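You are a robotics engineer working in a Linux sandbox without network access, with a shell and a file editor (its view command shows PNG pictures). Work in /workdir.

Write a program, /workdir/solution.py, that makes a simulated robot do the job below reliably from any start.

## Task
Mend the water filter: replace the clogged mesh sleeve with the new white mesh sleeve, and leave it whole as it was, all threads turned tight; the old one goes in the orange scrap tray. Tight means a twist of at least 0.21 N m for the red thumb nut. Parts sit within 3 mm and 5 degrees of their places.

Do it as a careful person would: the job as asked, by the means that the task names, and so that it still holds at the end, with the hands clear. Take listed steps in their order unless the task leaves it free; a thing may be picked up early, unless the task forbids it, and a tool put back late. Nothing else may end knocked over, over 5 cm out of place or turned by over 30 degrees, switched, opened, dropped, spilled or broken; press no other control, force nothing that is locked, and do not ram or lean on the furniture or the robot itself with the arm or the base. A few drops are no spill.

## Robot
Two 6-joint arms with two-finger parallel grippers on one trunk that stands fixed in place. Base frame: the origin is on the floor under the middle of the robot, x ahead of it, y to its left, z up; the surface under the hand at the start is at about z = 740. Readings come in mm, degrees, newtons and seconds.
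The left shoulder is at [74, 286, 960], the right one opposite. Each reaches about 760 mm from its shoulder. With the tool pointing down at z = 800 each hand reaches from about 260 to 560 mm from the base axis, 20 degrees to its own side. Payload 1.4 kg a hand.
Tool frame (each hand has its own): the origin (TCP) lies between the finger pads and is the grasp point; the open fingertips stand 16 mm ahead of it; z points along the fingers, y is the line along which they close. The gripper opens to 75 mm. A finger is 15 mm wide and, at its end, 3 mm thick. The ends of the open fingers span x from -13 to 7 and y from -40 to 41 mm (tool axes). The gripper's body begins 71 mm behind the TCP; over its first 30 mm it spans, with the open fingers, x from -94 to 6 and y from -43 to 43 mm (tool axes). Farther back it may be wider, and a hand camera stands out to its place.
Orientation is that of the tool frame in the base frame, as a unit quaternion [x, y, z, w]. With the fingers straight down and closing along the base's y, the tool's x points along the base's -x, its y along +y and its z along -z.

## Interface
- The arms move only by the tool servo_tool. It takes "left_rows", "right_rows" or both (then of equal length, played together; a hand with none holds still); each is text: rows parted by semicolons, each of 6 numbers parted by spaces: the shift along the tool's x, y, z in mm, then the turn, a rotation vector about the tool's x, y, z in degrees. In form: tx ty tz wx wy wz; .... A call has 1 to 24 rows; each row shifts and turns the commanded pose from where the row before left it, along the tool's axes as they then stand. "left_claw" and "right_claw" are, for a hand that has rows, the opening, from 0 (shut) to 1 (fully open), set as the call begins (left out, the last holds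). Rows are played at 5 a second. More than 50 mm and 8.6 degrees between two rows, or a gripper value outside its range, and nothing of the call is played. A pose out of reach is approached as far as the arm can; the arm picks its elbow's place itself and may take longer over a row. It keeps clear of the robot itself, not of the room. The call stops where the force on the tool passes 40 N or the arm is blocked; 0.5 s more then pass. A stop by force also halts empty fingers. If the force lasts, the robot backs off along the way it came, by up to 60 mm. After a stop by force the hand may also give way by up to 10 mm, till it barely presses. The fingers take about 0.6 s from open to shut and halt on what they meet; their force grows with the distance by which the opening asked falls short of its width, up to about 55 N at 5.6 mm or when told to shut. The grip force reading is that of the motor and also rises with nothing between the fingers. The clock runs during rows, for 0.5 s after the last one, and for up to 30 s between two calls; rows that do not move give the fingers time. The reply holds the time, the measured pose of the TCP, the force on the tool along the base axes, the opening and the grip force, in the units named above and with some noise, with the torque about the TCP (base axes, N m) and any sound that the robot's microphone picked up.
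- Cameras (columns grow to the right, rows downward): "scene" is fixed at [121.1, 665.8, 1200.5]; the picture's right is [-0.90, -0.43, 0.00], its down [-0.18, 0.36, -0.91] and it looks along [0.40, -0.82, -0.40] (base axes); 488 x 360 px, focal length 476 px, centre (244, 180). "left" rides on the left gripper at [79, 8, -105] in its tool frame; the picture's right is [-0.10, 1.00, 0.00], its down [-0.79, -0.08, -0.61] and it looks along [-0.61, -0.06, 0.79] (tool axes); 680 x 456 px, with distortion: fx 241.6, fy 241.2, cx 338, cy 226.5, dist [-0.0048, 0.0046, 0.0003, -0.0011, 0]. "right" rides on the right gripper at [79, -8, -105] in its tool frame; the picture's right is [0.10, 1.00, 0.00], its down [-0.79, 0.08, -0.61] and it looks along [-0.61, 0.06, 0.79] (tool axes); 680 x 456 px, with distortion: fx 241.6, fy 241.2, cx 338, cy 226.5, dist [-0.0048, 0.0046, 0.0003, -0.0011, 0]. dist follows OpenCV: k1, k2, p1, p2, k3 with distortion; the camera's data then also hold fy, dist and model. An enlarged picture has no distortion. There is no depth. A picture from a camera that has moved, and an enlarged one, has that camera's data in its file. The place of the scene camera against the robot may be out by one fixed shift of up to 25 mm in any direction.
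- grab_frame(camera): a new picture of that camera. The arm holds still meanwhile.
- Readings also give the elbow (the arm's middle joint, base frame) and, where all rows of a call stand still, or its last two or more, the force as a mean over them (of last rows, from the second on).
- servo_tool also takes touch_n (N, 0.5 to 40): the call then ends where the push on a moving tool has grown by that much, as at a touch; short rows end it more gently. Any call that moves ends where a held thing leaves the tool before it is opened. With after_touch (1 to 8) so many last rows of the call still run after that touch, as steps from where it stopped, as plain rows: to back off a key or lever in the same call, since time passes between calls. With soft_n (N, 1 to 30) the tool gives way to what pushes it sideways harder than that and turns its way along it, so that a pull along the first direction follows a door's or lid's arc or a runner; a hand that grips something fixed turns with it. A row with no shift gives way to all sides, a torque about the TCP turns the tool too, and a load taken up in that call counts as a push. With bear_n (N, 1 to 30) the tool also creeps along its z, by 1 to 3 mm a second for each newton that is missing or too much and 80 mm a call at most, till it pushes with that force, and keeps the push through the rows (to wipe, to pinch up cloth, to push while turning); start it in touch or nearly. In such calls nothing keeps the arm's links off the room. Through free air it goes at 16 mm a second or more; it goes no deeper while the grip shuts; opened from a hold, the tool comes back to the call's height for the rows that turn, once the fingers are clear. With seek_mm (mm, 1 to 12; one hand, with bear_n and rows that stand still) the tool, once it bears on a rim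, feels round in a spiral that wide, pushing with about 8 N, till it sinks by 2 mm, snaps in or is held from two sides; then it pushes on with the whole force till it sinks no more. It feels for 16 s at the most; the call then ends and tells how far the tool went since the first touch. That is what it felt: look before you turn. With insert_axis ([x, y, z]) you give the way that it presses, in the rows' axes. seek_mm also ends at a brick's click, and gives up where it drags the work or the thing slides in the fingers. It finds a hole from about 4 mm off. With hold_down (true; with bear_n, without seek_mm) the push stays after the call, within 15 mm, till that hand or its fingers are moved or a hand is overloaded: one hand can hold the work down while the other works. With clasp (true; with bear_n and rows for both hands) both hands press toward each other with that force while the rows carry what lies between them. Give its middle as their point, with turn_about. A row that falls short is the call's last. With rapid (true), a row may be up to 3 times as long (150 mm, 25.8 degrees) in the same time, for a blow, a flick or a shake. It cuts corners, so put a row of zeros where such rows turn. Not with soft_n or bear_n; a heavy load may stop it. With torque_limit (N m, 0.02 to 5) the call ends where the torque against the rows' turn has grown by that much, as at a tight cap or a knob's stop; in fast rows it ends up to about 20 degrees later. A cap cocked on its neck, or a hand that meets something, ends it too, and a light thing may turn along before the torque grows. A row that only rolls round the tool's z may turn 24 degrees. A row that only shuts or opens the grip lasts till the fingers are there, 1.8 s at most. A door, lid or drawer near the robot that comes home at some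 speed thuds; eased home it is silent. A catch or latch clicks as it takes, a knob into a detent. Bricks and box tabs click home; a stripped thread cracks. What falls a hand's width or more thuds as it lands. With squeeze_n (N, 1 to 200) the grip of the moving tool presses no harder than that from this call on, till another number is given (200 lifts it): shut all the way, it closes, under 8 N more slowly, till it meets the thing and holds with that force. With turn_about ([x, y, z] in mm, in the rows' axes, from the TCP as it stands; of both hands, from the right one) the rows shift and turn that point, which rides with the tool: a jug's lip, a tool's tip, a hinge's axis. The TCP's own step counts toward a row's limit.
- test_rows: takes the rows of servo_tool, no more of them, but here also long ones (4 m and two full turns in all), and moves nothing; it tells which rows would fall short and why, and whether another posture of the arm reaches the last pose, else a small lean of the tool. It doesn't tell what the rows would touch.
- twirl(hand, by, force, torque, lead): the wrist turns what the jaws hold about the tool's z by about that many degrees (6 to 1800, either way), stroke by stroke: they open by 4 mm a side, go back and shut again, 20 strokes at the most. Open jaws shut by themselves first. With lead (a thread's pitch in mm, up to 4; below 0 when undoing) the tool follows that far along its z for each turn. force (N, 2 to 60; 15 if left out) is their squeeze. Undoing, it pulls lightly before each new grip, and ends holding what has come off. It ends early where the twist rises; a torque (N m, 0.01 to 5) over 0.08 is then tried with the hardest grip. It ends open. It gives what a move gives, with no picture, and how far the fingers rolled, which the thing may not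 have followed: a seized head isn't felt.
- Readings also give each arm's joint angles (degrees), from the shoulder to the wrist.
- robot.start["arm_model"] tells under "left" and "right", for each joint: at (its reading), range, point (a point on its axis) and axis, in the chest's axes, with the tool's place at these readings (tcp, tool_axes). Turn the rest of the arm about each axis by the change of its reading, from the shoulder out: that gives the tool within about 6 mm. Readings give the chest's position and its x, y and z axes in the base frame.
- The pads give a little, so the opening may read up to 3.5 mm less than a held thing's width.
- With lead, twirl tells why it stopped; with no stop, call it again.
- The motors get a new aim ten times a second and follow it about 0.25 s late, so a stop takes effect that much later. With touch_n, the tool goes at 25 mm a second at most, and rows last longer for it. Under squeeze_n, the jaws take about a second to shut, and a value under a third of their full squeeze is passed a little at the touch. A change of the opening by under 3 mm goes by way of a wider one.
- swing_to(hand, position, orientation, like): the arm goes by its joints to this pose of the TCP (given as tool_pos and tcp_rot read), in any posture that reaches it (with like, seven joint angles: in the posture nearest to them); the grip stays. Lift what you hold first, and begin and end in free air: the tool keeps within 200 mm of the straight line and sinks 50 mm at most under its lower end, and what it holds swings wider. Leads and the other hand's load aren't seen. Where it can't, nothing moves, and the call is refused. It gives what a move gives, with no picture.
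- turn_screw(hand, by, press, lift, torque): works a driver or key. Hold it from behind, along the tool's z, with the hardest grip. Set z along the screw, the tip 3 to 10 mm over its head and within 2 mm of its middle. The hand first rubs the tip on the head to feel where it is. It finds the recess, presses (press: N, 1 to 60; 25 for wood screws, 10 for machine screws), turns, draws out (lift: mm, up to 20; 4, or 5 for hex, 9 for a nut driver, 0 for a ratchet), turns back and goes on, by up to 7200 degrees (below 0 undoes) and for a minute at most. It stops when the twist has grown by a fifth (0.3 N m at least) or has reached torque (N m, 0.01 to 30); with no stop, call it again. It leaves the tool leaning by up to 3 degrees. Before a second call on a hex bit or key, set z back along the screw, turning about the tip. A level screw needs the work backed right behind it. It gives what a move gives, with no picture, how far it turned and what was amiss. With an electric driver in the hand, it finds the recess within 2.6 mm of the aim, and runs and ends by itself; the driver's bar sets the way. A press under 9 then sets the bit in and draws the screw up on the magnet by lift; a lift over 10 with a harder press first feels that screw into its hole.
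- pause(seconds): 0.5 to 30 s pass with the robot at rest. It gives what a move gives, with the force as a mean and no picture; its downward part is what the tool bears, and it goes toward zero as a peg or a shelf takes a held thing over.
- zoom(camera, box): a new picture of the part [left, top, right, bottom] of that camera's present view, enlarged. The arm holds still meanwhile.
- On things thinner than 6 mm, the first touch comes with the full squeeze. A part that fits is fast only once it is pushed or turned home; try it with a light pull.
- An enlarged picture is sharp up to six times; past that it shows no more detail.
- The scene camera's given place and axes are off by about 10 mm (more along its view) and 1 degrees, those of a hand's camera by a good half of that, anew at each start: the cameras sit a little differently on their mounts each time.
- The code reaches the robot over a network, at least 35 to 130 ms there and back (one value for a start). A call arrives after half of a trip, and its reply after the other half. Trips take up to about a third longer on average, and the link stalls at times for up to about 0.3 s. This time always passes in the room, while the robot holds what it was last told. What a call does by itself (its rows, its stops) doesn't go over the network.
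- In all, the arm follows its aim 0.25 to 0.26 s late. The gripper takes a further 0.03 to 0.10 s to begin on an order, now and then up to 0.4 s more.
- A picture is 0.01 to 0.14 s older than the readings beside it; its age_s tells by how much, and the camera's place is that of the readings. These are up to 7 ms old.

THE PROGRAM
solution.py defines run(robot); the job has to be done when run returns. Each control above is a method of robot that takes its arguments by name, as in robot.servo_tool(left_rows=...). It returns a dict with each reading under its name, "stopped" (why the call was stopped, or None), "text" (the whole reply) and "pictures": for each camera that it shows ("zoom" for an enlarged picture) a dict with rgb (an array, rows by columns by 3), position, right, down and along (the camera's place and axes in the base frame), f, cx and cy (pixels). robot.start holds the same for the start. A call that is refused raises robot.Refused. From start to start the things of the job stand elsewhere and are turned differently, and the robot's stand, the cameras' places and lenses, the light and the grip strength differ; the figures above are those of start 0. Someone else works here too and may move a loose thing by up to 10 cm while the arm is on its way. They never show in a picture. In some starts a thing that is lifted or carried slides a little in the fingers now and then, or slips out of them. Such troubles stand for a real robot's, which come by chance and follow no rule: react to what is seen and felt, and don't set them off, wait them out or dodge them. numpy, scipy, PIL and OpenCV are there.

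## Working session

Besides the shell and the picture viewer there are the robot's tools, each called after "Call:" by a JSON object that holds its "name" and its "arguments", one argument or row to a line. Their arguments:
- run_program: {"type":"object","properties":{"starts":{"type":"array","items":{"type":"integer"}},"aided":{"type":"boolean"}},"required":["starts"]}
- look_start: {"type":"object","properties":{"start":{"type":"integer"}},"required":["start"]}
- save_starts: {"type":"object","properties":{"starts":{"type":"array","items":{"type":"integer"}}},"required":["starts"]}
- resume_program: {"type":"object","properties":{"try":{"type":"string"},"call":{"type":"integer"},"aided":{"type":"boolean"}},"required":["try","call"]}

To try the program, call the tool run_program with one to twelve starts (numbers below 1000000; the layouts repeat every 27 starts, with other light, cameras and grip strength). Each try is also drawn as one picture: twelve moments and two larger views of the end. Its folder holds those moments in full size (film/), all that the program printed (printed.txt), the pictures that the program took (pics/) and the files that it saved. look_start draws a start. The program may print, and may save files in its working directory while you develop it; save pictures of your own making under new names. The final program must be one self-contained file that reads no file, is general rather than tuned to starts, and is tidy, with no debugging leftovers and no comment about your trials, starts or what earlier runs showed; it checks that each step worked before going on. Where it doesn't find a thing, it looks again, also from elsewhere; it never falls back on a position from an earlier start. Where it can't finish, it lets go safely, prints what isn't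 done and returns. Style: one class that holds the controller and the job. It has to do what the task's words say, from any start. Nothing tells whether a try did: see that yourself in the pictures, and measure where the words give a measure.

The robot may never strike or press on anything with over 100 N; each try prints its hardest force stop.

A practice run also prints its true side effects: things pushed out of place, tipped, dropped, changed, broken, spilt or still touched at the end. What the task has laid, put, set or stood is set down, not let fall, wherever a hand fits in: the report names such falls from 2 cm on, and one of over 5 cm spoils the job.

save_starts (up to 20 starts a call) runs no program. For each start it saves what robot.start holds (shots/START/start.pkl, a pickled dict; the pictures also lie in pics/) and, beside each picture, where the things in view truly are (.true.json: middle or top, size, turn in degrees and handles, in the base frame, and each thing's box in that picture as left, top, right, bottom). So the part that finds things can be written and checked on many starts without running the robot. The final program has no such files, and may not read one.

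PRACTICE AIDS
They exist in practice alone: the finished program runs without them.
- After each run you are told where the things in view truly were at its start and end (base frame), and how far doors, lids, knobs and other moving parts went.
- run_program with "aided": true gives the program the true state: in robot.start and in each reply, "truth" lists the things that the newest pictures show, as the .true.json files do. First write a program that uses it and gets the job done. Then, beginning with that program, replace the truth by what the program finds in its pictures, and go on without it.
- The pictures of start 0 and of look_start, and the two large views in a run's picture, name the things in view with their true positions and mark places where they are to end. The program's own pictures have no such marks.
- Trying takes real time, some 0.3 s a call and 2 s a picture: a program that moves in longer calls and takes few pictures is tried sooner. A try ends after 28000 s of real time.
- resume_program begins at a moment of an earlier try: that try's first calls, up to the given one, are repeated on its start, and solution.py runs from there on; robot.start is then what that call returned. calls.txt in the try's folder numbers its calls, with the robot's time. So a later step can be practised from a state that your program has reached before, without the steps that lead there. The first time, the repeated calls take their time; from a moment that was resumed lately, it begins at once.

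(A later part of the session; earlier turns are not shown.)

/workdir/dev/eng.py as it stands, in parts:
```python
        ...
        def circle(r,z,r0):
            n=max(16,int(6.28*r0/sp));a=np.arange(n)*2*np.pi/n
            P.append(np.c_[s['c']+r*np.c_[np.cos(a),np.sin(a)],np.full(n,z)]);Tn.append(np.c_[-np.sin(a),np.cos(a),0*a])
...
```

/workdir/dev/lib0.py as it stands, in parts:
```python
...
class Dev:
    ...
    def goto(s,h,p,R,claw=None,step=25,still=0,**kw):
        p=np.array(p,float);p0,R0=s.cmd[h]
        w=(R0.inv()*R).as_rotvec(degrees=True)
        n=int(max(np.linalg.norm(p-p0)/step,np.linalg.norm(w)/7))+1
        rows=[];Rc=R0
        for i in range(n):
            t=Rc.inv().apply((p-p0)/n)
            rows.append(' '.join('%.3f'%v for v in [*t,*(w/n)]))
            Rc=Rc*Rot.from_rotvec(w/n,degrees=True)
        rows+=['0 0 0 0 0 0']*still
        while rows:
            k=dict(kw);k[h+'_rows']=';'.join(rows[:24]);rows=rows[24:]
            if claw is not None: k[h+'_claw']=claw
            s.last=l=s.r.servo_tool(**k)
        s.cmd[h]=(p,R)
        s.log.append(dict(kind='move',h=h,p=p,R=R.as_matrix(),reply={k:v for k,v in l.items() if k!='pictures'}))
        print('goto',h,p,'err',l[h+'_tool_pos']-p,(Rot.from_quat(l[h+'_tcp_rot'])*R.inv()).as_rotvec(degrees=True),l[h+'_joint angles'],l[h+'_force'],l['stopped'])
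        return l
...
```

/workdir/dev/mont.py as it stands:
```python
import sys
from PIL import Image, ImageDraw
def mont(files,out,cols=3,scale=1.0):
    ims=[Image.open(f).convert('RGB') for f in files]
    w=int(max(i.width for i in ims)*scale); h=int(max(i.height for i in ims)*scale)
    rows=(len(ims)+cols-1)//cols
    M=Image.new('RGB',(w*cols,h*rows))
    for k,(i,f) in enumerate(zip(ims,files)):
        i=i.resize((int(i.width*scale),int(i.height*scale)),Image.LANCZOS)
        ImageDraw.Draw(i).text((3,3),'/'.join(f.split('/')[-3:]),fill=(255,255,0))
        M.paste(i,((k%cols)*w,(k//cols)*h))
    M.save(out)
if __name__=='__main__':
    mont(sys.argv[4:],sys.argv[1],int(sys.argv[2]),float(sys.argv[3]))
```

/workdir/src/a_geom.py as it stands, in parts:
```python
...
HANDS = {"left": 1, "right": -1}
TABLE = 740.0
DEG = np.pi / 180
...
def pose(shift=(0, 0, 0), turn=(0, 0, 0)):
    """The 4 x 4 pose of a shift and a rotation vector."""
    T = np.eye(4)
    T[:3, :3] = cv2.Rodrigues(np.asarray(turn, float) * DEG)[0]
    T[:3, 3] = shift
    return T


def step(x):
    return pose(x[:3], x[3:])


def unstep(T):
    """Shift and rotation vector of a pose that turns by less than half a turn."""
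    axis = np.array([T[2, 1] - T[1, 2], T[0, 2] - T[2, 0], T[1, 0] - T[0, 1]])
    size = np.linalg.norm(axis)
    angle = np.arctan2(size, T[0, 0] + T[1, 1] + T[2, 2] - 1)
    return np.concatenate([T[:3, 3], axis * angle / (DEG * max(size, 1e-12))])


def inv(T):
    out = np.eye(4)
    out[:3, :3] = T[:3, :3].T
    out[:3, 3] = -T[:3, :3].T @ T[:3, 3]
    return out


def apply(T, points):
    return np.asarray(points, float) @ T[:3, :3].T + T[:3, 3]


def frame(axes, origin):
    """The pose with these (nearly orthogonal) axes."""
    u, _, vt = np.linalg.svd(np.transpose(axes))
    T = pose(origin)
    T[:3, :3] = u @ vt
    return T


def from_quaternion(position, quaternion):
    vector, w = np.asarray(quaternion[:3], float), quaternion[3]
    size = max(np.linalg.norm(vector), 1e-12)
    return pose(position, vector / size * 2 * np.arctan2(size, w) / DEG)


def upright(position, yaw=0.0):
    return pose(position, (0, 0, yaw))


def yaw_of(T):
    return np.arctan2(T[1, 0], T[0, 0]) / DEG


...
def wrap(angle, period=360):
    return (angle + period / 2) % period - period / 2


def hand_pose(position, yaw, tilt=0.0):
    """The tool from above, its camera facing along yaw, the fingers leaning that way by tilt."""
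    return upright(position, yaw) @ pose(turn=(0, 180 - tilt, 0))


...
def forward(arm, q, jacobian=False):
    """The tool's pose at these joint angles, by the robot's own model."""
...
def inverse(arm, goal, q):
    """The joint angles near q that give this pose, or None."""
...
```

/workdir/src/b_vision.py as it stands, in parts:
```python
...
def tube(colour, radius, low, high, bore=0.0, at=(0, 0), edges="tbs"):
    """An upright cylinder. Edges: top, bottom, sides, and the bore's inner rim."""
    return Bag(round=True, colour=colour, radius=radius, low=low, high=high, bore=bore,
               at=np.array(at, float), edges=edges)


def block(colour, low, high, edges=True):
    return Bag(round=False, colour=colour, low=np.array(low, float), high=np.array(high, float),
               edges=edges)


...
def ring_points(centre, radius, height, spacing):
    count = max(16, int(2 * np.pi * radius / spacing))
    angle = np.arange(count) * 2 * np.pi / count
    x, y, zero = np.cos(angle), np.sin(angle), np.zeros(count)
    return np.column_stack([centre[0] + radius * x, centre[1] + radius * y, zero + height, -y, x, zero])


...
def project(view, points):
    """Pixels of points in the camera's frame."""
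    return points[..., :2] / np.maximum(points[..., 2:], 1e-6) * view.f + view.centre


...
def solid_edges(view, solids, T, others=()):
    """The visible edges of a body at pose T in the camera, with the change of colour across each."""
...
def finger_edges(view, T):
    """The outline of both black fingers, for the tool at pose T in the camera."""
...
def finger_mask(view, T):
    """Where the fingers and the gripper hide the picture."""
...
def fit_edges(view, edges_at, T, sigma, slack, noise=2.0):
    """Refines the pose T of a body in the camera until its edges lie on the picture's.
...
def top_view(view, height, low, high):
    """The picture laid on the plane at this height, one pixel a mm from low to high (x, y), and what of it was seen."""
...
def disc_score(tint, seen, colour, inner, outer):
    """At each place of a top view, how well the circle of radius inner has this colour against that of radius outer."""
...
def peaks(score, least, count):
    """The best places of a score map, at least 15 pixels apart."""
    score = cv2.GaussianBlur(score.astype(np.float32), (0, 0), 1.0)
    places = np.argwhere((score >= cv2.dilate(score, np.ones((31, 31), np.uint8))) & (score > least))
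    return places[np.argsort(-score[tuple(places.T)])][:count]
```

```bash
cd /workdir/src
cat > c_model.py <<'E'


# ---------------------------------------------------------------- the robot and the parts

JOINTS = [0, 1, 3, 4, 5, 6]
CHEST = np.array([0.0, 0.0, 960.0])
PIVOT = pose((400, 0, TABLE))
LAG = np.array([0.28, 1.0, 0.7, 0.78, 0.2, 0.5])
SAG = np.array([0.0, 0.0, -0.28, 0.25, 0.0, 0.0])
BACKLASH = np.array([-0.13, 0.0, 0.0, 0.0, 0.0, -0.07])
DOUBT = np.array([15, 15, 3, 0.3, 0.3, 3] + [1.5, 1.5, 1.5, 4, 4, 4] + [6, 6, 6, 0.7, 0.7, 0.7])
STRAY = np.diag(np.square([0.3, 0.3, 0.3, 0.1, 0.1, 0.1]))
FULL_OPENING = 75.0

FINGER = np.array([[6.57, 14.74, -30], [6.45, 7.55, -12.69], [5.6, 3.01, 15.5], [5.6, 0.16, 15.7],
                   [-7.7, -0.33, 12.23], [-39.85, 1.37, -25]])
FINGER_ROOT = np.array([[-90, 0, -70], [7, 0, -70], [7, 36, -70], [7, 30, -48]])
GRIPPER = np.array([[7, -60, -62], [7, 60, -62], [-94, 60, -62], [-94, -60, -62]])

COLOURS = {"steel": (0, 0, 0), "black": (-1, 0, 0), "red": (-0.3, 1.4, 0.7), "brass": (-0.3, 0.25, 1),
           "blue": (-0.5, -0.6, -1.2), "white": (0.6, 0, 0), "mesh": (-0.3, 0, 0), "grime": (-0.7, 0.2, 0.4)}

STUD_Y = 70.0
BODY = [block("steel", (-54.5, -94.5, 0), (54.5, 94.5, 10)), tube("brass", 35.9, 10, 55),
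        block("brass", (-58, -12, 14), (58, 12, 38), edges=False)]
BODY += [tube("brass", 11.9, 10, 56, at=(0, y), edges="bs") for y in (-STUD_Y, STUD_Y)]
COVER = [tube("black", 29.4, 1.4, 53.7), block("black", (-13.9, -84.9, 1), (13.9, 84.9, 9.2))]
NUT = [tube("red", 14.65, 7.3, 18, bore=3.9, edges="tbsi"), tube("black", 3.9, 0, 17, edges="")]
E
cat > d_ctrl.py <<'E'


def moved(solids, shift):
    """The same solids, shifted."""
    out = [Bag(**vars(solid)) for solid in solids]
    for solid in out:
        if solid.round:
            solid.at, solid.low, solid.high = solid.at + shift[:2], solid.low + shift[2], solid.high + shift[2]
        else:
            solid.low, solid.high = solid.low + shift, solid.high + shift
    return out


def corners_of(solids):
    return np.vstack([ring_points(s.at, s.radius, z, 1e3)[:, :3] for s in solids if s.round for z in (s.low, s.high)]
                     + [np.where(list(np.ndindex(2, 2, 2)), s.high, s.low) for s in solids if not s.round])


def true_tool(arm, q, sense, errors):
    """Where the tool really is at these joint readings, given the arm's errors (stand, joints, camera)."""
    return PIVOT @ step(errors[:6]) @ inv(PIVOT) @ forward(arm, q + errors[6:12] + BACKLASH * sense)


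def true_mount(arm, errors):
    return step(errors[12:]) @ arm.mount


def calibrate(arm):
    """Fits the arm's errors to all that its camera has seen of its own fingers and of the filter."""
    def misses(errors):
        back = inv(true_mount(arm, errors))
        return np.array([unstep(s.back @ back @ (np.eye(4) if s.target is None else
                                                 inv(true_tool(arm, s.q, s.sense, errors)) @ s.target))
                         for s in arm.sightings])

    for turn in range(4):
        miss = misses(arm.errors)
        slopes = np.stack([(misses(arm.errors + 0.01 * e) - miss) / 0.01 for e in np.eye(18)], -1)
        info, force = np.diag(DOUBT ** -2.0), -arm.errors / DOUBT ** 2
        for s, m, J in zip(arm.sightings, miss, slopes):
            weight = 1 / (1 + m @ s.info @ m / 60) if turn > 1 else 1
            info, force = info + weight * J.T @ s.info @ J, force + weight * J.T @ (s.force - s.info @ m)
        arm.errors = arm.errors + np.linalg.solve(info, force)


class Job:
    def __init__(self, robot):
        self.robot = robot
        self.arms = {hand: self.make_arm(hand) for hand in HANDS}
        self.filter = None

    def make_arm(self, hand):
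        start = self.robot.start
        model, picture = start["arm_model"][hand], start["pictures"][hand]
        home, limits, points, axes = (np.array(model[key], float)[JOINTS] for key in ("at", "range", "point", "axis"))
        reading = from_quaternion(start[hand + "_tool_pos"], start[hand + "_tcp_rot"])
        camera = frame([picture["right"], picture["down"], picture["along"]], picture["position"])
        arm = Bag(hand=hand, home=home, limits=limits, points=points + CHEST,
                  axes=axes / np.linalg.norm(axes, axis=1)[:, None],
                  tool=frame(model["tool_axes"], model["tcp"] + CHEST), mount=inv(reading) @ camera,
                  lens=Bag(f=picture["f"], centre=np.array([picture["cx"], picture["cy"]])),
                  frame_size=np.array(picture["rgb"].shape[1::-1]), errors=np.zeros(18), sightings=[],
                  sense=np.zeros(6), lead=np.zeros(6), opening=start[hand + "_opening"], aim=reading)
        arm.q = inverse(arm, reading, home)
        arm.want, arm.order = arm.q.copy(), arm.q.copy()
        return arm

    # ------------------------------------------------------------ moving

    def note(self, reply):
        """Takes in the readings of a reply."""
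        for hand, arm in self.arms.items():
            rough = np.array(reply[hand + "_joint angles"])[JOINTS]
            q = inverse(arm, from_quaternion(reply[hand + "_tool_pos"], reply[hand + "_tcp_rot"]), rough)
            q = rough if q is None else q
            travel = q - arm.q
            arm.sense = np.clip(arm.sense + np.sign(travel) * np.maximum(np.abs(travel) - 0.04, 0) / 0.13, -1, 1)
            arm.q, arm.opening = q, reply[hand + "_opening"]
            arm.force, arm.moment = np.array(reply[hand + "_force"]), np.array(reply[hand + "_moment"])
        return reply

    def tool(self, arm, q=None):
        return true_tool(arm, arm.q if q is None else q, arm.sense, arm.errors)

    def solve(self, arm, goal, near=None):
        """The joint readings at which the tool really is at the goal, or None if that is out of reach."""
        goal = PIVOT @ inv(step(arm.errors[:6])) @ inv(PIVOT) @ goal
        if near is None:
            towards = goal[:2, 3] - arm.points[0, :2]
            heading = np.arctan2(towards[1], towards[0]) / DEG
            turn = wrap(heading - yaw_of(goal) + 180)
            near = np.array([heading, 30, 70, 80, 90, turn]) * [arm.axes[0, 2], 1, 1, 1, 1, arm.axes[0, 2]]
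        offset = arm.errors[6:12] + BACKLASH * arm.sense
        q = inverse(arm, goal, near + offset)
        return None if q is None else q - offset

    def room(self, arm, q):
        """By how many degrees the joints stay clear of their limits and of a stretched elbow."""
        if q is None:
            return -90.0
        return min((q - arm.limits[:, 0]).min(), (arm.limits[:, 1] - q).min(), q[2] - 28)

    def send(self, arm, orders, opening=None, **options):
        """Plays a list of joint orders as rows."""
        rows = []
        for order in orders:
            whole = unstep(inv(arm.aim) @ forward(arm, order))
            count = int(max(np.linalg.norm(whole[:3]) / 48, np.linalg.norm(whole[3:]) / 8.4)) + 1
            for share in np.arange(1, count + 1) / count:
                row = np.round(unstep(inv(arm.aim) @ forward(arm, arm.order + share * (order - arm.order))), 3)
                rows.append(" ".join("%.3f" % value for value in row))
                arm.aim = arm.aim @ step(row)
            arm.order = order
        if opening is not None:
            options[arm.hand + "_claw"] = float(np.clip(opening / FULL_OPENING, 0, 1))
        for first in range(0, len(rows), 24):
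            reply = self.note(self.robot.servo_tool(**{arm.hand + "_rows": ";".join(rows[first:first + 24])}, **options))
            if reply["stopped"]:
                break
        return reply

    def follow(self, arm, path, rest=1, **options):
        """Moves through a list of joint angles, each joint's order leading by what its friction holds back."""
        orders = []
        for q in path:
            arm.lead = np.clip(arm.lead + (q - arm.want) / 0.1, -1, 1)
            arm.want = q
            orders.append(q + SAG + LAG * arm.lead)
        return self.send(arm, orders + orders[-1:] * rest, **options)

    def glide(self, arm, goal, pace=15.0, **options):
        """Moves the tool straight to the goal, by about pace mm a row, slowing down at the end."""
        start = self.tool(arm, arm.want)
        whole = unstep(inv(start) @ goal)
        path, q = [], arm.want
        for share in self.eased(max(np.linalg.norm(whole[:3]), 4 * np.linalg.norm(whole[3:])) / pace):
            q = self.solve(arm, start @ step(share * whole), q)
            if q is None:
                raise RuntimeError("a pose is out of the %s arm's reach" % arm.hand)
            path.append(q)
        return self.follow(arm, path, **options)

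    @staticmethod
    def eased(rows):
        count = int(1.5 * rows) + 1
        return np.sin(np.arange(1, count + 1) / count * np.pi / 2)

    def swing(self, arm, q, **options):
        """Moves joint by joint to these angles; for ways through free air."""
        start = arm.want
        way = np.linalg.norm(forward(arm, q)[:3, 3] - forward(arm, start)[:3, 3])
        shares = self.eased(max(way / 35, np.abs(q - start).max() / 7.5))
        return self.follow(arm, [start + share * (q - start) for share in shares], **options)

    def settle(self, arm, tolerance=0.6):
        """Works off what friction has left between the wanted and the read joint angles."""
        for _ in range(5):
            off = unstep(inv(forward(arm, arm.q)) @ forward(arm, arm.want))
            if np.linalg.norm(off[:3]) < tolerance and np.linalg.norm(off[3:]) < tolerance:
                return True
            miss, lag = arm.want - arm.q, arm.order - arm.q
            needed = np.where(miss > 0, np.maximum(lag, SAG + 0.8 * LAG), np.minimum(lag, SAG - 0.8 * LAG))
            amiss = np.abs(miss) > 0.06
            arm.lead = np.where(amiss, np.sign(miss), arm.lead)
            self.send(arm, [np.where(amiss, arm.want + needed, arm.order)] * 2)
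        return False

    def grip(self, arm, opening, **options):
        rows = 2 + int(abs(opening - arm.opening) / 25)
        return self.send(arm, [arm.order] * rows, opening, **options)

    # ------------------------------------------------------------ looking

    def camera(self, arm):
        return self.tool(arm) @ true_mount(arm, arm.errors)

    def look(self, arm, points=None, margin=12):
        """A picture by this hand's camera, enlarged to these points with a margin in mm."""
        low, high = np.zeros(2), arm.frame_size
        if points is not None:
            local = apply(inv(self.camera(arm)), points)
            pixels, pad = project(arm.lens, local), margin * arm.lens.f / max(local[:, 2].mean(), 50)
            middle = np.clip((pixels.min(0) + pixels.max(0)) / 2, 40, arm.frame_size - 40)
            half = np.maximum(np.ptp(pixels, axis=0) / 2 + pad, arm.frame_size / 11)
            half = np.minimum((half / arm.frame_size).max(), 0.5) * arm.frame_size
            middle = np.clip(middle, half, arm.frame_size - half)
            low, high = middle - half, middle + half
        picture = self.robot.zoom(camera=arm.hand, box=[int(round(v)) for v in (*low, *high)])["pictures"]["zoom"]
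        view = Bag(rgb=picture["rgb"], smooth=cv2.GaussianBlur(picture["rgb"].astype(np.float32), (0, 0), 0.7),
                   f=picture["f"], centre=np.array([picture["cx"], picture["cy"]]) - 0.5,
                   size=np.array(picture["rgb"].shape[1::-1]), opening=arm.opening, camera=self.camera(arm))
        view.hidden = finger_mask(view, inv(true_mount(arm, arm.errors)))
        return view

    def learn(self, arm, fit, target):
        """Adds a fitted pose, of the filter or (without a target) of the fingers, to the arm's calibration."""
        soften = np.linalg.inv(np.eye(6) + fit.info @ STRAY * (0.05 if target is None else 1))
        arm.sightings.append(Bag(back=inv(fit.T), info=soften @ fit.info, force=soften @ fit.force,
                                 target=target, q=arm.q, sense=arm.sense))
        calibrate(arm)

    def sight_fingers(self, arm):
        tips = np.array([[x, y, z] for x, z in ((6, 16), (6, -30), (-40, -25)) for y in (-1, 1)]) * [1, arm.opening / 2 + 8, 1]
        view = self.look(arm, apply(self.tool(arm), tips), 8)
        fit = fit_edges(view, lambda T: finger_edges(view, T), inv(true_mount(arm, arm.errors)), DOUBT[12:], 13, 0.8)
        if fit.share > 0.6:
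            self.learn(arm, fit, None)
        return fit.share > 0.6

    def sight_filter(self, arm, solids, slack=6, others=()):
        view = self.look(arm, apply(self.filter, corners_of(solids)), slack)
        others = [(body, inv(view.camera) @ T) for body, T in others]
        fit = fit_edges(view, lambda T: solid_edges(view, solids, T, others), inv(view.camera) @ self.filter,
                        [slack] * 3 + [slack / 4] * 3, slack)
        if fit.share > 0.5:
            self.learn(arm, fit, self.filter)
        return fit

    def find_filter(self, arm, solids):
        """Looks for two red nuts the right way apart, and tries the whole filter's outline there."""
        view = self.look(arm)
        low, high = np.array([170, -330]), np.array([640, 330])
        spots = peaks(disc_score(*top_view(view, TABLE + 82, low, high), "red", 8, 21), 0.3, 8) + low
        pairs = [(a, b) for a in spots for b in spots if a[1] > b[1] and abs(np.linalg.norm(a - b) - 2 * STUD_Y) < 25]
        for a, b in pairs[:4]:
            guess = upright(np.append((a + b) / 2, TABLE), np.arctan2(b[0] - a[0], a[1] - b[1]) / DEG)
            close = self.look(arm, apply(guess, corners_of(solids)), 25)
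            fit = fit_edges(close, lambda T: solid_edges(close, solids, T), inv(close.camera) @ guess, [25] * 3 + [6] * 3, 20)
            if fit.share > 0.5:
                seen = close.camera @ fit.T
                if self.filter is None:
                    self.filter = upright(np.append(seen[:2, 3], TABLE), yaw_of(seen))
                self.learn(arm, fit, self.filter)
                return True
        return False
E
cat > /workdir/dev/build.sh <<'E'
cd /workdir/src; cat a_geom.py b_vision.py c_model.py d_ctrl.py $(ls e_*.py 2>/dev/null) > /workdir/dev/job.py
E
cat > /workdir/dev/harness.py <<'E'
import pickle, sys, os, time, numpy as np, cv2
import job
from job import *
np.set_printoptions(linewidth=200,suppress=True,precision=2)
class Proxy:
    def __init__(s,r,n=0): s.r=r;s.n=n;s.start=r.start;s.Refused=r.Refused;s.truth=r.start.get('truth');s.log=[];s.last=r.start
    def __getattr__(s,name):
        f=getattr(s.r,name)
        def call(**kw):
            s.n+=1;out=f(**kw)
            if out.get('truth'): s.truth=out['truth']
            if 'left_tool_pos' in out: s.last=out
            s.log.append((s.n,name,kw,{k:v for k,v in out.items() if k!='pictures'}))
            if out.get('stopped'): print('  #%d STOPPED'%s.n,out['stopped'])
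            for l in out.get('text','').split('\n'):
                if any(w in l for w in('sound','heard','thud','click','crack')): print('  #%d'%s.n,l)
            return out
        return call
    def things(s,*names):
        t=s.truth
        if isinstance(t,dict): t=t.get('things',[])
        return [(x['name'],x.get('centre'),x.get('yaw'),x.get('tilt')) for x in t or [] if not names or any(n in x['name'] for n in names)]
PX=[None]
def draw(view,fit):
    im=view.rgb.copy()
    if hasattr(view,'hidden'):
        c,_=cv2.findContours(view.hidden,cv2.RETR_LIST,cv2.CHAIN_APPROX_SIMPLE);cv2.drawContours(im,c,-1,(90,90,200),1)
    if hasattr(fit,'edges'):
        for u,g,sg in zip(fit.edges.pixels,fit.good,fit.edges.signed):
            cv2.circle(im,tuple((u*16).astype(int)),16,((0,255,0) if sg else (0,255,255)) if g else (255,0,255),-1,cv2.LINE_AA,4)
    cv2.putText(im,'%.2f'%fit.share,(5,450),0,.6,(255,255,0),2)
    return im
_fit=job.fit_edges;CNT={}
def fit_logged(view,*a,**k):
    fit=_fit(view,*a,**k)
    if PX[0] is not None:
        n=getattr(view,'n',PX[0].n);CNT[n]=CNT.get(n,0)+1
        cv2.imwrite('fit_%03d_%d.jpg'%(n,CNT[n]),draw(view,fit)[...,::-1])
    return fit
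job.fit_edges=fit_edges=fit_logged
class Dev(Job):
    def look(s,arm,*a,**k):
        v=Job.look(s,arm,*a,**k);v.n=s.robot.n
        pickle.dump(dict(hand=arm.hand,f=v.f,centre=v.centre,opening=v.opening,camera=v.camera,q=arm.q,sense=arm.sense,errors=arm.errors,mount=true_mount(arm,arm.errors),filter=s.filter,truth=s.robot.truth),open('view_%03d.pkl'%v.n,'wb'))
        return v
    def mark(s,name):
        print('MARK',name,'call',s.robot.n,'t',s.robot.last['time'])
        pickle.dump((s.robot.n,{k:v for k,v in vars(s).items() if k!='robot'}),open('mark_%s.pkl'%name,'wb'))
    def show(s,arm,tag=''):
        T=s.tool(arm);off=unstep(inv(forward(arm,arm.want))@forward(arm,arm.q));W=s.tool(arm,arm.want)
        print('#%d'%s.robot.n,tag,arm.hand,'tcp',T[:3,3],'off',T[:3,3]-W[:3,3],off[3:],'lag',arm.order-arm.q,'F',arm.force,'M',arm.moment,'op',arm.opening,s.robot.last[arm.hand+'_finger_force'])
def begin(robot,cls=Dev,resume=None):
    p=PX[0]=Proxy(robot)
    if resume is None: return cls(p)
    p.n,state=pickle.load(open('/workdir/runs/%s/mark_%s.pkl'%resume,'rb'))
    j=cls.__new__(cls);vars(j).update(state);j.robot=p;return j
def finish(j): pickle.dump(j.robot.log,open('log.pkl','wb'))
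def load_view(run,n):
    import glob
    d=pickle.load(open('/workdir/runs/%s/view_%03d.pkl'%(run,n),'rb'));v=Bag(**d)
    v.rgb=cv2.imread(glob.glob('/workdir/runs/%s/pics/%03d_zoom.png'%(run,n))[0])[...,::-1].copy()
    v.smooth=cv2.GaussianBlur(v.rgb.astype('f'),(0,0),.7);v.size=np.array(v.rgb.shape[1::-1]);v.hidden=finger_mask(v,inv(v.mount));v.n=n
    return v
def tile(ims,out='/workdir/dev/m.png',cols=3,scale=1):
    h=max(i.shape[0] for i in ims);w=max(i.shape[1] for i in ims);rows=(len(ims)+cols-1)//cols
    M=np.zeros((h*rows,w*cols,3),'uint8')
    for k,i in enumerate(ims): M[(k//cols)*h:(k//cols)*h+i.shape[0],(k%cols)*w:(k%cols)*w+i.shape[1]]=i
    cv2.imwrite(out,cv2.resize(M,None,fx=scale,fy=scale,interpolation=cv2.INTER_AREA)[...,::-1])
E
bash /workdir/dev/build.sh; cd /workdir/dev; export OMP_NUM_THREADS=1; python3 - <<'E'
import pickle,time
from job import *
np.set_printoptions(linewidth=200,suppress=True,precision=2)
s=pickle.load(open('/workdir/shots/14/start.pkl','rb'))
j=Job(Bag(start=s))
for h,a in j.arms.items():
    sg=HANDS[h]
    for p,yaw,t in (((330,sg*130,960),0,0),((390,sg*60,830),sg*75,12),((390,sg*60,830),-sg*30,12),((230,sg*380,980),0,10),((470,0,830),sg*50,12),((470,0,830),-sg*100,12)):
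        t0=time.time();q=j.solve(a,hand_pose(p,yaw,t));print(h,p,yaw,t,q,j.room(a,q),time.time()-t0)
E
```

```text
left (330, 130, 960) 0 0 [28.43 18.77 87.17 74.05 90.   28.43] 13.951884332263475 0.0031280517578125
left (390, 60, 830) 75 12 [ 34.91  36.58  89.63  57.92 101.27 110.32] 7.678647742583493 0.004032135009765625
left (390, 60, 830) -30 12 [35.9  34.8  92.96 40.3  91.22  5.78] 47.70089378784081 0.0037512779235839844
left (230, 380, 980) 0 10 [-23.46 -18.26 118.88  70.17  86.03 -23.14] 17.826464564593493 0.00469207763671875
left (470, 0, 830) 50 12 [ 35.24  62.96  41.74  74.28 101.95  85.14] 13.72312965324609 0.003607511520385742
left (470, 0, 830) -100 12 [ 37.04  61.76  44.13  68.58  79.33 -62.45] 16.133538419724516 0.0036764144897460938
right (330, -130, 960) 0 0 [28.43 18.78 87.16 74.05 90.   28.43] 13.945913913847832 0.0030455589294433594
right (390, -60, 830) -75 12 [ 34.9   36.59  89.6   57.94 101.27 110.31] 7.685811548385246 0.0042536258697509766
right (390, -60, 830) 30 12 [35.9  34.79 92.96 40.31 91.22  5.78] 47.68665657993199 0.00382232666015625
right (230, -380, 980) 0 10 [-23.46 -18.25 118.9   70.17  86.04 -23.14] 17.832798294484164 0.004353046417236328
right (470, 0, 830) -50 12 [ 35.24  63.01  41.64  74.34 101.96  85.14] 13.635114953994737 0.003859281539916992
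right (470, 0, 830) 100 12 [ 37.03  61.76  44.12  68.59  79.33 -62.45] 16.123927758926087 0.003673076629638672
```

```bash
cd /workdir; cat > solution.py <<'E'
import sys; sys.path.insert(0,'/workdir/dev')
from harness import *
def whole():
    return BODY+moved(COVER,np.array([0,0,55.]))+sum((moved(NUT,np.array([0,y,64.])) for y in(-70,70)),[])
def run(robot):
    j=begin(robot)
    try: go(j)
    finally: finish(j)
def calib(j,a):
    s=HANDS[a.hand]
    j.swing(a,j.solve(a,hand_pose((330,s*130,970),-s*20,0)),opening=75);j.show(a)
    print('fingers',j.sight_fingers(a))
    j.grip(a,30);print('fingers',j.sight_fingers(a),a.errors)
    print('filter',j.find_filter(a,whole()),j.filter[:3,3],yaw_of(j.filter))
    F=j.filter
    for p,yaw,t in (((0,s*50,170),s*50,12),((0,s*70,140),s*10,12),((10,s*50,150),-s*80,12),((-30,s*70,130),-s*30,5)):
        j.swing(a,j.solve(a,hand_pose(apply(F,p),yaw,t)));j.show(a)
        pred=inv(j.camera(a))@F
        f=j.sight_filter(a,whole(),15);print('share',f.share,'pred err',unstep(inv(pred)@f.T),'post',unstep(inv(inv(j.camera(a))@F)@f.T),'\n',a.errors)
def go(j):
    L,R=j.arms['left'],j.arms['right']
    j.swing(R,j.solve(R,hand_pose((250,-380,980),0,10)))
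    calib(j,L)
    j.swing(L,j.solve(L,hand_pose((330,130,970),0,0)))
    j.swing(L,j.solve(L,hand_pose((250,380,980),0,10)))
    calib(j,R)
    j.mark('cal')
    a=R;F=j.filter
    def at(z,yaw): return hand_pose(apply(F,(0,-70,z)),yaw,12)@pose((2,0,-8))
    j.swing(a,j.solve(a,at(125,-70)),opening=42);j.settle(a);j.show(a)
    j.glide(a,at(95,-70));j.show(a);print(j.settle(a));j.show(a)
    pred=inv(j.camera(a))@F;f=j.sight_filter(a,whole());print('share',f.share,'pred err',unstep(inv(pred)@f.T))
    j.glide(a,at(77,-70),8);j.show(a);print(j.settle(a));j.show(a)
    j.look(a,apply(F,corners_of(moved(NUT,np.array([0,-70,64.])))),25)
    j.mark('nut')
    for k in range(3):
        j.grip(a,0);j.show(a,'shut')
        for yaw in (-65,-60,-55,-40,20):
            j.glide(a,at(77,yaw),20);j.show(a,'turn')
        j.look(a,apply(F,corners_of(moved(NUT,np.array([0,-70,64.])))),25);print(j.robot.things('nut','body'))
        j.grip(a,40);j.show(a,'open')
        j.glide(a,at(77,-70),30);j.settle(a);j.show(a,'back')
    j.mark('three')
E
```

```text
(no output)
```

Call:
{"name": "run_program", "arguments": {
  "starts": [14],
  "aided": true
}}

```text
start 14: the program ran to its end; ended at 132 s after 83 calls; force stops 0; side effects: none; picture: runs/008_start14/film.png
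truly, at the start (base frame, mm): white mesh sleeve middle [304.0, -227.0, 776.0], turned -123.0 degrees; filter cover middle [390.0, 10.0, 822.0], turned -90.0 degrees; red thumb nut middle [390.0, 80.0, 813.0], turned -90.0 degrees; red thumb nut middle [390.0, -60.0, 813.0], turned -90.0 degrees; scrap tray top [317.0, 213.0, 744.0], turned -84.0 degrees; filter body middle [390.0, 10.0, 781.0], turned -90.0 degrees; orange scrap tray middle [317.0, 213.0, 755.0], turned -84.0 degrees; filter leaflet middle [644.0, -39.0, 873.0], turned -96.0 degrees; hold-down bar middle [380.0, 395.0, 748.0], turned 2.0 degrees
truly, at the end (base frame, mm): 
1
#65 turn right tcp [374.64 -64.11 825.28] off [-0.49 -0.1   0.87] [ 0.02  0.41 -0.07] lag [-0.05 -0.94  0.52 -0.79  0.19 -0.32] F [ 0.   0.8 -0.2] M [ 0.15 -0.11  0.  ] op 28.6 58.9
#66 turn right tcp [374.29 -68.45 825.4 ] off [-1.21  0.74  0.98] [-0.27  0.14  0.31] lag [ 0.26 -0.81  0.34 -0.69  0.1  -0.83] F [ 1.7  0.  -1.8] M [ 0.24  0.19 -0.07] op 28.6 58.8
[('red thumb nut', [390.0, 80.0, 813.0], -90.0, 0), ('red thumb nut', [390.0, -60.0, 813.0], -90.0, 0), ('filter body', [390.0, 10.0, 781.0], -90.0, 0)]
#68 open right tcp [374.71 -68.64 825.44] off [-0.78  0.52  1.02] [-0.4   0.02 -0.14] lag [ 0.3  -0.75  0.24 -0.5   0.19 -0.34] F [ 0.4 -0.3 -0.5] M [-0.02  0.03 -0.05] op 39.7 0.2
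#72 back right tcp [375.92 -61.66 824.88] off [0.14 0.05 0.47] [-0.07  0.11  0.12] lag [ 0.33  0.92 -0.93 -0.29  0.24  0.33] F [-1.4 -1.4  0.1] M [-0.01  0.04  0.01] op 39.7 0.1
#73 shut right tcp [375.62 -61.45 824.86] off [-0.16  0.26  0.46] [-0.    0.2   0.12] lag [ 0.32  0.91 -0.93 -0.33  0.35  0.33] F [-0.8 -0.6  1.7] M [-0.28  0.48 -0.04] op 28.7 59.1
#74 turn right tcp [376.21 -63.19 825.14] off [-0.02 -0.52  0.74] [-0.11  0.3   0.03] lag [-0.12 -0.72  0.11 -0.3   0.46 -0.33] F [ 2.8  3.6 -0.1] M [-0.41  0.47 -0.05] op 28.7 59.1
#75 turn right tcp [375.96 -63.27 825.13] off [-0.13 -0.07  0.72] [0.08 0.2  0.1 ] lag [-0.2  -0.94  0.49 -0.7   0.4  -0.53] F [2.7 1.6 1.5] M [-0.3   0.35 -0.05] op 28.2 59.1
#76 turn right tcp [375.85 -63.55 825.09] off [ 0.03 -0.18  0.68] [-0.01  0.26  0.07] lag [-0.15 -0.9   0.41 -0.58  0.4  -0.44] F [1.1 2.4 0.4] M [-0.4   0.49 -0.04] op 28.2 59.0
#77 turn right tcp [375.17 -64.35 825.27] off [ 0.04 -0.34  0.87] [-0.4   0.32 -0.29] lag [ 0.02 -0.66  0.04 -0.13  0.21  0.04] F [1.8 2.4 0.6] M [-0.33  0.15 -0.01] op 28.5 58.4
#78 turn right tcp [374.72 -68.59 825.44] off [-0.79  0.6   1.02] [-0.49 -0.01  0.21] lag [ 0.36 -0.7   0.16 -0.41  0.28 -0.63] F [ 1.5  0.4 -0.6] M [ 0.12  0.06 -0.06] op 28.6 59.0
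[('red thumb nut', [390.0, 80.0, 813.0], -90.0, 0), ('red thumb nut', [390.0, -60.0, 813.0], -90.0, 0), ('filter body', [390.0, 10.0, 781.0], -90.0, 0)]
#80 open right tcp [374.72 -68.67 825.44] off [-0.79  0.52  1.02] [-0.39  0.01 -0.02] lag [ 0.31 -0.74  0.23 -0.5   0.18 -0.45] F [ 1.   1.8 -0.1] M [ 0.    0.03 -0.05] op 39.5 0.1
#83 back right tcp [375.65 -61.94 824.21] off [ 0.03 -0.62 -0.19] [ 0.16  0.06 -0.15] lag [ 0.49 -1.25  0.68 -0.58  0.34 -0.16] F [ 1.3  1.  -0.9] M [ 0.    0.03 -0.01] op 39.5 0.0
MARK three call 83 t 131.8
```

```bash
cd /workdir; cat runs/008_start14/printed.txt | cut -c1-230; ls runs/008_start14; python3 dev/mont.py dev/m.png 3 0.66 runs/008_start14/fit_*.jpg | head
```

```text
#2  left tcp [333.39 127.73 970.7 ] off [ 3.79 -1.63  0.7 ] [ 0.22 -0.74  0.  ] lag [-0.16  0.79 -0.42 -0.12  0.28 -0.38] F [-0.7 -0.6 -0.6] M [0.02 0.03 0.05] op 75.1 0.1
fingers False
fingers True [  0.     0.     0.     0.     0.     0.     0.     0.     0.     0.     0.     0.    -3.99  -4.   -10.91  -0.01  -0.2    1.06]
filter True [380.47   3.62 740.  ] -2.096817007811454
#8  left tcp [384.88  51.51 909.49] off [ 1.61 -3.64 -0.51] [ 0.32  0.14 -0.21] lag [ 0.06  0.52 -0.37 -0.39  0.37  0.12] F [-2.   1.9  0. ] M [-0.01  0.04 -0.03] op 30.2 0.1
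share 0.9216589861751152 pred err [1.43 3.19 1.24 0.71 0.32 0.23] post [ 0.3   0.24  0.1   0.21 -0.1   0.11] 
 [-12.53  -0.99   2.67   0.17   0.18  -1.86   1.2    0.74  -1.11  -0.14   1.84   2.94  -3.99  -3.99 -10.93  -0.03  -0.2    1.04]
#10  left tcp [383.16  73.35 881.61] off [1.19 1.36 1.61] [-0.13 -0.13  0.13] lag [-0.11 -0.94  0.71 -0.85 -0.36 -0.2 ] F [ 1.  -2.5  0.1] M [ 0.01 -0.01  0.05] op 30.2 0.1
share 0.9169139465875371 pred err [ 0.22 -1.61  1.26 -0.36 -0.   -0.1 ] post [ 0.21 -0.21  0.4  -0.06  0.01 -0.02] 
 [-13.91  -1.57   3.98   0.15   0.34  -0.75   1.03   1.1   -1.24  -0.55   2.04   1.68  -3.96  -3.99 -10.94  -0.02  -0.14   1.05]
#12  left tcp [392.2   55.31 889.49] off [-1.22  0.54 -0.51] [0.36 0.55 0.18] lag [ 0.17  0.67 -0.57  0.31 -0.34 -0.32] F [-1.1  0.7 -0.3] M [ 0.04 -0.01  0.04] op 30.2 0.0
share 0.927536231884058 pred err [-0.09 -2.71 -0.52 -0.39 -0.1   0.16] post [-0.15 -1.54 -0.71 -0.2  -0.05  0.11] 
 [-13.14  -0.35   4.9    0.43   0.12  -0.97   0.92   1.14  -1.01  -0.81   1.76   1.83  -3.88  -3.99 -11.01   0.02  -0.     1.07]
#14  left tcp [352.62  73.12 870.67] off [-0.48 -1.64  0.67] [ 0.2  -0.32  0.11] lag [-0.08 -0.77  0.25 -0.25  0.35  0.43] F [ 2.1 -1.3 -0.6] M [ 0.02  0.02 -0.01] op 30.2 0.0
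share 0.9068825910931174 pred err [ 0.84  0.58 -0.06  0.09 -0.18 -0.01] post [ 0.54  0.38 -0.01  0.07 -0.16 -0.01] 
 [-14.14  -0.37   5.42   0.35   0.3   -0.88   0.99   1.19  -0.99  -0.97   1.92   1.81  -3.89  -4.   -10.99   0.03   0.     1.09]
#18  right tcp [ 329.   -131.36  969.9 ] off [-1.79 -0.06 -0.1 ] [-0.23  0.66  0.45] lag [ 0.36  0.8  -0.85  0.5   0.55  0.13] F [-1.9 -1.4 -0.5] M [0.04 0.   0.04] op 74.9 0.0
fingers True
fingers True [ 0.    0.    0.    0.    0.    0.    0.    0.    0.    0.    0.    0.   -0.6   0.06  3.93  0.27 -0.03  0.27]
filter True [380.47   3.62 740.  ] -2.096817007811454
#24  right tcp [379.94 -44.32 910.36] off [1.3  2.03 0.36] [-0.32  0.47  0.05] lag [ 0.35  0.77 -0.55 -0.42  0.68  0.58] F [-1.9 -2.4 -0.2] M [0.01 0.04 0.01] op 29.7 0.1
share 0.96 pred err [ 2.32  2.83  2.27  0.03 -0.61  0.04] post [ 0.53  0.01 -0.04 -0.05 -0.22 -0.  ] 
 [-27.09  -5.65   2.96  -0.18   0.19  -1.95   0.53   0.72  -1.26  -2.85   1.07  -4.34  -0.61   0.06   3.92   0.3   -0.05   0.31]
#26  right tcp [377.52 -65.66 880.86] off [ 0.63 -1.04  0.87] [ 0.24 -0.21 -0.16] lag [-0.25 -0.99  0.61 -0.76 -0.51 -0.32] F [1.5 0.8 0.7] M [-0.05  0.   -0.01] op 29.7 0.1
share 0.927536231884058 pred err [ 0.68  1.75  0.76  0.58 -0.05 -0.04] post [ 0.33  0.35  0.26  0.24 -0.02 -0.05] 
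 [-27.88  -4.94   5.99  -0.33   0.36  -2.68   0.4    0.83  -0.67  -3.71   1.19  -5.23  -0.58   0.06   3.9    0.3   -0.01   0.31]
#28  right tcp [389.9  -49.07 889.68] off [ 0.18 -0.68 -0.32] [-0.2   0.63 -0.02] lag [ 0.26  0.41 -0.06  0.09 -0.46 -0.4 ] F [-1.9 -1.2  0. ] M [-0.03 -0.02 -0.05] op 29.7 0.1
share 0.9299065420560748 pred err [-0.27  1.27 -0.27  0.38  0.41 -0.14] post [-0.15  0.73 -0.35  0.24  0.28 -0.12] 
 [-28.54  -5.66   6.35  -0.45   0.22  -2.65   0.36   0.99  -0.84  -3.75   1.14  -5.23  -0.54   0.07   3.9    0.29   0.08   0.3 ]
#30  right tcp [346.71 -63.61 870.35] off [-1.27  1.72  0.35] [-0.61 -0.13  0.21] lag [ 0.24 -0.74  0.09 -0.23  0.78  0.25] F [3.  1.3 0.1] M [0.01 0.04 0.05] op 29.7 0.0
share 0.875 pred err [ 0.51 -0.44  0.15 -0.07 -0.17  0.06] post [ 0.34 -0.31  0.14 -0.05 -0.15  0.04] 
 [-29.1   -5.6    6.65  -0.39   0.34  -2.72   0.4    1.02  -0.83  -3.85   1.23  -5.25  -0.55   0.07   3.91   0.28   0.08   0.28]
MARK cal call 31 t 50.3
#36  right tcp [376.3  -62.47 872.11] off [ 0.08 -0.42 -0.3 ] [ 0.   -0.05 -0.1 ] lag [-0.19  0.88  0.24 -0.33  0.11 -0.27] F [ 0.4 -0.5  1.1] M [-0.01  0.02 -0.06] op 42.1 0.1
#37  right tcp [375.05 -63.44 840.38] off [-1.35 -0.97 -2.03] [ 0.12 -0.03 -0.29] lag [-0.26  1.04 -0.13 -0.14  0.2  -0.21] F [-0.5  0.1  0.4] M [-0.03  0.02  0.  ] op 42.1 0.1
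False
#42  right tcp [375.91 -63.59 843.16] off [-1.2   0.22  0.74] [ 0.24 -0.1   0.02] lag [ 0.11  1.08 -0.79  0.42 -0.17  0.21] F [-1.7 -1.4 -0.3] M [ 0.03 -0.04  0.01] op 42.1 0.0
share 0.9702380952380952 pred err [-1.59 -1.41 -0.16 -0.17  0.26 -0.03]
#44  right tcp [376.18 -63.22 823.51] off [-0.49 -0.28 -0.9 ] [ 0.22 -0.1   0.03] lag [ 0.26  0.83  0.49 -0.67 -0.24  0.41] F [ 1.2 -0.8  0.7] M [-0.03  0.02  0.02] op 42.1 0.1
True
#45  right tcp [376.79 -62.77 824.07] off [ 0.05  0.07 -0.34] [-0.09  0.11 -0.17] lag [ 0.31 -0.77  0.36 -0.45 -0.13 -0.18] F [ 1.6  0.9 -1.9] M [ 0.   -0.03 -0.03] op 42.1 0.1
MARK nut call 46 t 69.2
#47 shut right tcp [376.22 -62.68 823.77] off [-0.55  0.21 -0.64] [-0.09  0.1  -0.26] lag [ 0.25 -0.72  0.19 -0.34 -0.13 -0.14] F [3.4 2.2 0.5] M [-0.31  0.53 -0.05] op 28.7 58.8
#48 turn right tcp [375.82 -62.81 823.67] off [-0.55  0.24 -0.74] [ 0.2  -0.14  0.49] lag [ 0.15 -1.11  0.44 -0.68  0.03 -1.14] F [ 2.2  0.6 -2.1] M [ 0.2  -0.14 -0.09] op 28.7 59.0
#49 turn right tcp [375.62 -62.81 823.69] off [-0.41  0.29 -0.71] [ 0.29 -0.01  0.57] lag [ 0.2  -1.19  0.57 -0.79  0.22 -1.18] F [ 1.1 -0.1 -0.3] M [ 0.31 -0.27 -0.11] op 28.2 58.8
#50 turn right tcp [375.44 -63.19 823.55] off [-0.3   0.04 -0.86] [ 0.15  0.04 -0.06] lag [ 0.2  -1.17  0.5  -0.59  0.2  -0.48] F [ 2.1  0.6 -0.9] M [-0.1   0.17 -0.04] op 28.2 59.0
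#51 turn right tcp [374.29 -63.94 823.86] off [-0.99  0.31 -0.55] [-0.13 -0.02 -0.09] lag [ 0.15 -0.81 -0.04 -0.14 -0.18 -0.49] F [ 1.6  0.6 -0.3] M [ 0.14 -0.01 -0.06] op 28.2 58.6
#52 turn right tcp [374.3  -68.13 824.18] off [-0.21 -0.55 -0.23] [-0.14  0.15  0.33] lag [ 0.43 -1.01  0.38 -0.58 -0.   -0.69] F [0.4 0.1 0.2] M [ 0.05  0.15 -0.06] op 28.2 58.6
[('red thumb nut', [390.0, 80.0, 813.0], -90.0, 0), ('red thumb nut', [390.0, -60.0, 813.0], -90.0, 0), ('filter body', [390.0, 10.0, 781.0], -90.0, 0)]
#54 open right tcp [374.3  -68.23 824.29] off [-0.21 -0.66 -0.12] [-0.14  0.15  0.33] lag [ 0.44 -0.99  0.37 -0.59 -0.   -0.68] F [ 1.3  1.  -1.1] M [-0.01  0.01  0.  ] op 39.3 0.1
#60 back right tcp [376.81 -60.66 825.09] off [1.07 1.   0.68] [-0.25  0.08 -0.02] lag [ 0.19  0.78 -0.64 -0.3   0.17  0.43] F [-1.6 -1.7  0.3] M [0.01 0.02 0.  ] op 39.3 0.1
#61 shut right tcp [375.37 -61.3  824.82] off [-0.36  0.37  0.42] [ 0.11 -0.04  0.02] lag [ 0.16  0.76 -0.67 -0.63  0.16  0.29] F [-1.9 -0.8  1. ] M [ 0.    0.12 -0.05] op 28.4 59.2
#62 turn right tcp [376.4  -62.59 825.06] off [0.12 0.11 0.65] [ 0.16  0.11 -0.18] lag [-0.23 -1.12  0.79 -0.9   0.33 -0.29] F [ 2.3  2.9 -0.9] M [-0.11  0.21 -0.07] op 28.4 59.1
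#63 turn right tcp [376.27 -62.78 825.12] off [0.18 0.42 0.71] [ 0.06  0.18 -0.09] lag [-0.24 -1.07  0.71 -0.79  0.39 -0.37] F [ 1.7  2.  -0.1] M [ 0.11 -0.22 -0.05] op 28.4 58.4
#64 turn right tcp [375.64 -63.03 825.02] off [-0.19  0.34  0.61] [0.24 0.25 0.04] lag [-0.23 -1.16  0.83 -1.02  0.4  -0.54] F [0.8 2.1 0.7] M [ 0.15 -0.26 -0.04] op 28.6 59.1
#65 turn right tcp [374.64 -64.11 825.28] off [-0.49 -0.1   0.87] [ 0.02  0.41 -0.07] lag [-0.05 -0.94  0.52 -0.79  0.19 -0.32] F [ 0.   0.8 -0.2] M [ 0.15 -0.11  0.  ] op 28.6 58.9
#66 turn right tcp [374.29 -68.45 825.4 ] off [-1.21  0.74  0.98] [-0.27  0.14  0.31] lag [ 0.26 -0.81  0.34 -0.69  0.1  -0.83] F [ 1.7  0.  -1.8] M [ 0.24  0.19 -0.07] op 28.6 58.8
[('red thumb nut', [390.0, 80.0, 813.0], -90.0, 0), ('red thumb nut', [390.0, -60.0, 813.0], -90.0, 0), ('filter body', [390.0, 10.0, 781.0], -90.0, 0)]
#68 open right tcp [374.71 -68.64 825.44] off [-0.78  0.52  1.02] [-0.4   0.02 -0.14] lag [ 0.3  -0.75  0.24 -0.5   0.19 -0.34] F [ 0.4 -0.3 -0.5] M [-0.02  0.03 -0.05] op 39.7 0.2
#72 back right tcp [375.92 -61.66 824.88] off [0.14 0.05 0.47] [-0.07  0.11  0.12] lag [ 0.33  0.92 -0.93 -0.29  0.24  0.33] F [-1.4 -1.4  0.1] M [-0.01  0.04  0.01] op 39.7 0.1
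#73 shut right tcp [375.62 -61.45 824.86] off [-0.16  0.26  0.46] [-0.    0.2   0.12] lag [ 0.32  0.91 -0.93 -0.33  0.35  0.33] F [-0.8 -0.6  1.7] M [-0.28  0.48 -0.04] op 28.7 59.1
#74 turn right tcp [376.21 -63.19 825.14] off [-0.02 -0.52  0.74] [-0.11  0.3   0.03] lag [-0.12 -0.72  0.11 -0.3   0.46 -0.33] F [ 2.8  3.6 -0.1] M [-0.41  0.47 -0.05] op 28.7 59.1
#75 turn right tcp [375.96 -63.27 825.13] off [-0.13 -0.07  0.72] [0.08 0.2  0.1 ] lag [-0.2  -0.94  0.49 -0.7   0.4  -0.53] F [2.7 1.6 1.5] M [-0.3   0.35 -0.05] op 28.2 59.1
#76 turn right tcp [375.85 -63.55 825.09] off [ 0.03 -0.18  0.68] [-0.01  0.26  0.07] lag [-0.15 -0.9   0.41 -0.58  0.4  -0.44] F [1.1 2.4 0.4] M [-0.4   0.49 -0.04] op 28.2 59.0
#77 turn right tcp [375.17 -64.35 825.27] off [ 0.04 -0.34  0.87] [-0.4   0.32 -0.29] lag [ 0.02 -0.66  0.04 -0.13  0.21  0.04] F [1.8 2.4 0.6] M [-0.33  0.15 -0.01] op 28.5 58.4
#78 turn right tcp [374.72 -68.59 825.44] off [-0.79  0.6   1.02] [-0.49 -0.01  0.21] lag [ 0.36 -0.7   0.16 -0.41  0.28 -0.63] F [ 1.5  0.4 -0.6] M [ 0.12  0.06 -0.06] op 28.6 59.0
[('red thumb nut', [390.0, 80.0, 813.0], -90.0, 0), ('red thumb nut', [390.0, -60.0, 813.0], -90.0, 0), ('filter body', [390.0, 10.0, 781.0], -90.0, 0)]
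#80 open right tcp [374.72 -68.67 825.44] off [-0.79  0.52  1.02] [-0.39  0.01 -0.02] lag [ 0.31 -0.74  0.23 -0.5   0.18 -0.45] F [ 1.   1.8 -0.1] M [ 0.    0.03 -0.05] op 39.5 0.1
#83 back right tcp [375.65 -61.94 824.21] off [ 0.03 -0.62 -0.19] [ 0.16  0.06 -0.15] lag [ 0.49 -1.25  0.68 -0.58  0.34 -0.16] F [ 1.3  1.  -0.9] M [ 0.    0.03 -0.01] op 39.5 0.0
MARK three call 83 t 131.8
calls.txt
film
film.png
fit_003_1.jpg
fit_005_1.jpg
fit_007_1.jpg
fit_009_1.jpg
fit_011_1.jpg
fit_013_1.jpg
fit_015_1.jpg
fit_019_1.jpg
fit_021_1.jpg
fit_023_1.jpg
fit_025_1.jpg
fit_027_1.jpg
fit_029_1.jpg
fit_031_1.jpg
fit_043_1.jpg
log.pkl
mark_cal.pkl
mark_nut.pkl
mark_three.pkl
pics
printed.txt
solution.py
view_003.pkl
view_005.pkl
view_006.pkl
view_007.pkl
view_009.pkl
view_011.pkl
view_013.pkl
view_015.pkl
view_019.pkl
view_021.pkl
view_022.pkl
view_023.pkl
view_025.pkl
view_027.pkl
view_029.pkl
view_031.pkl
view_043.pkl
view_046.pkl
view_053.pkl
view_067.pkl
view_079.pkl
```

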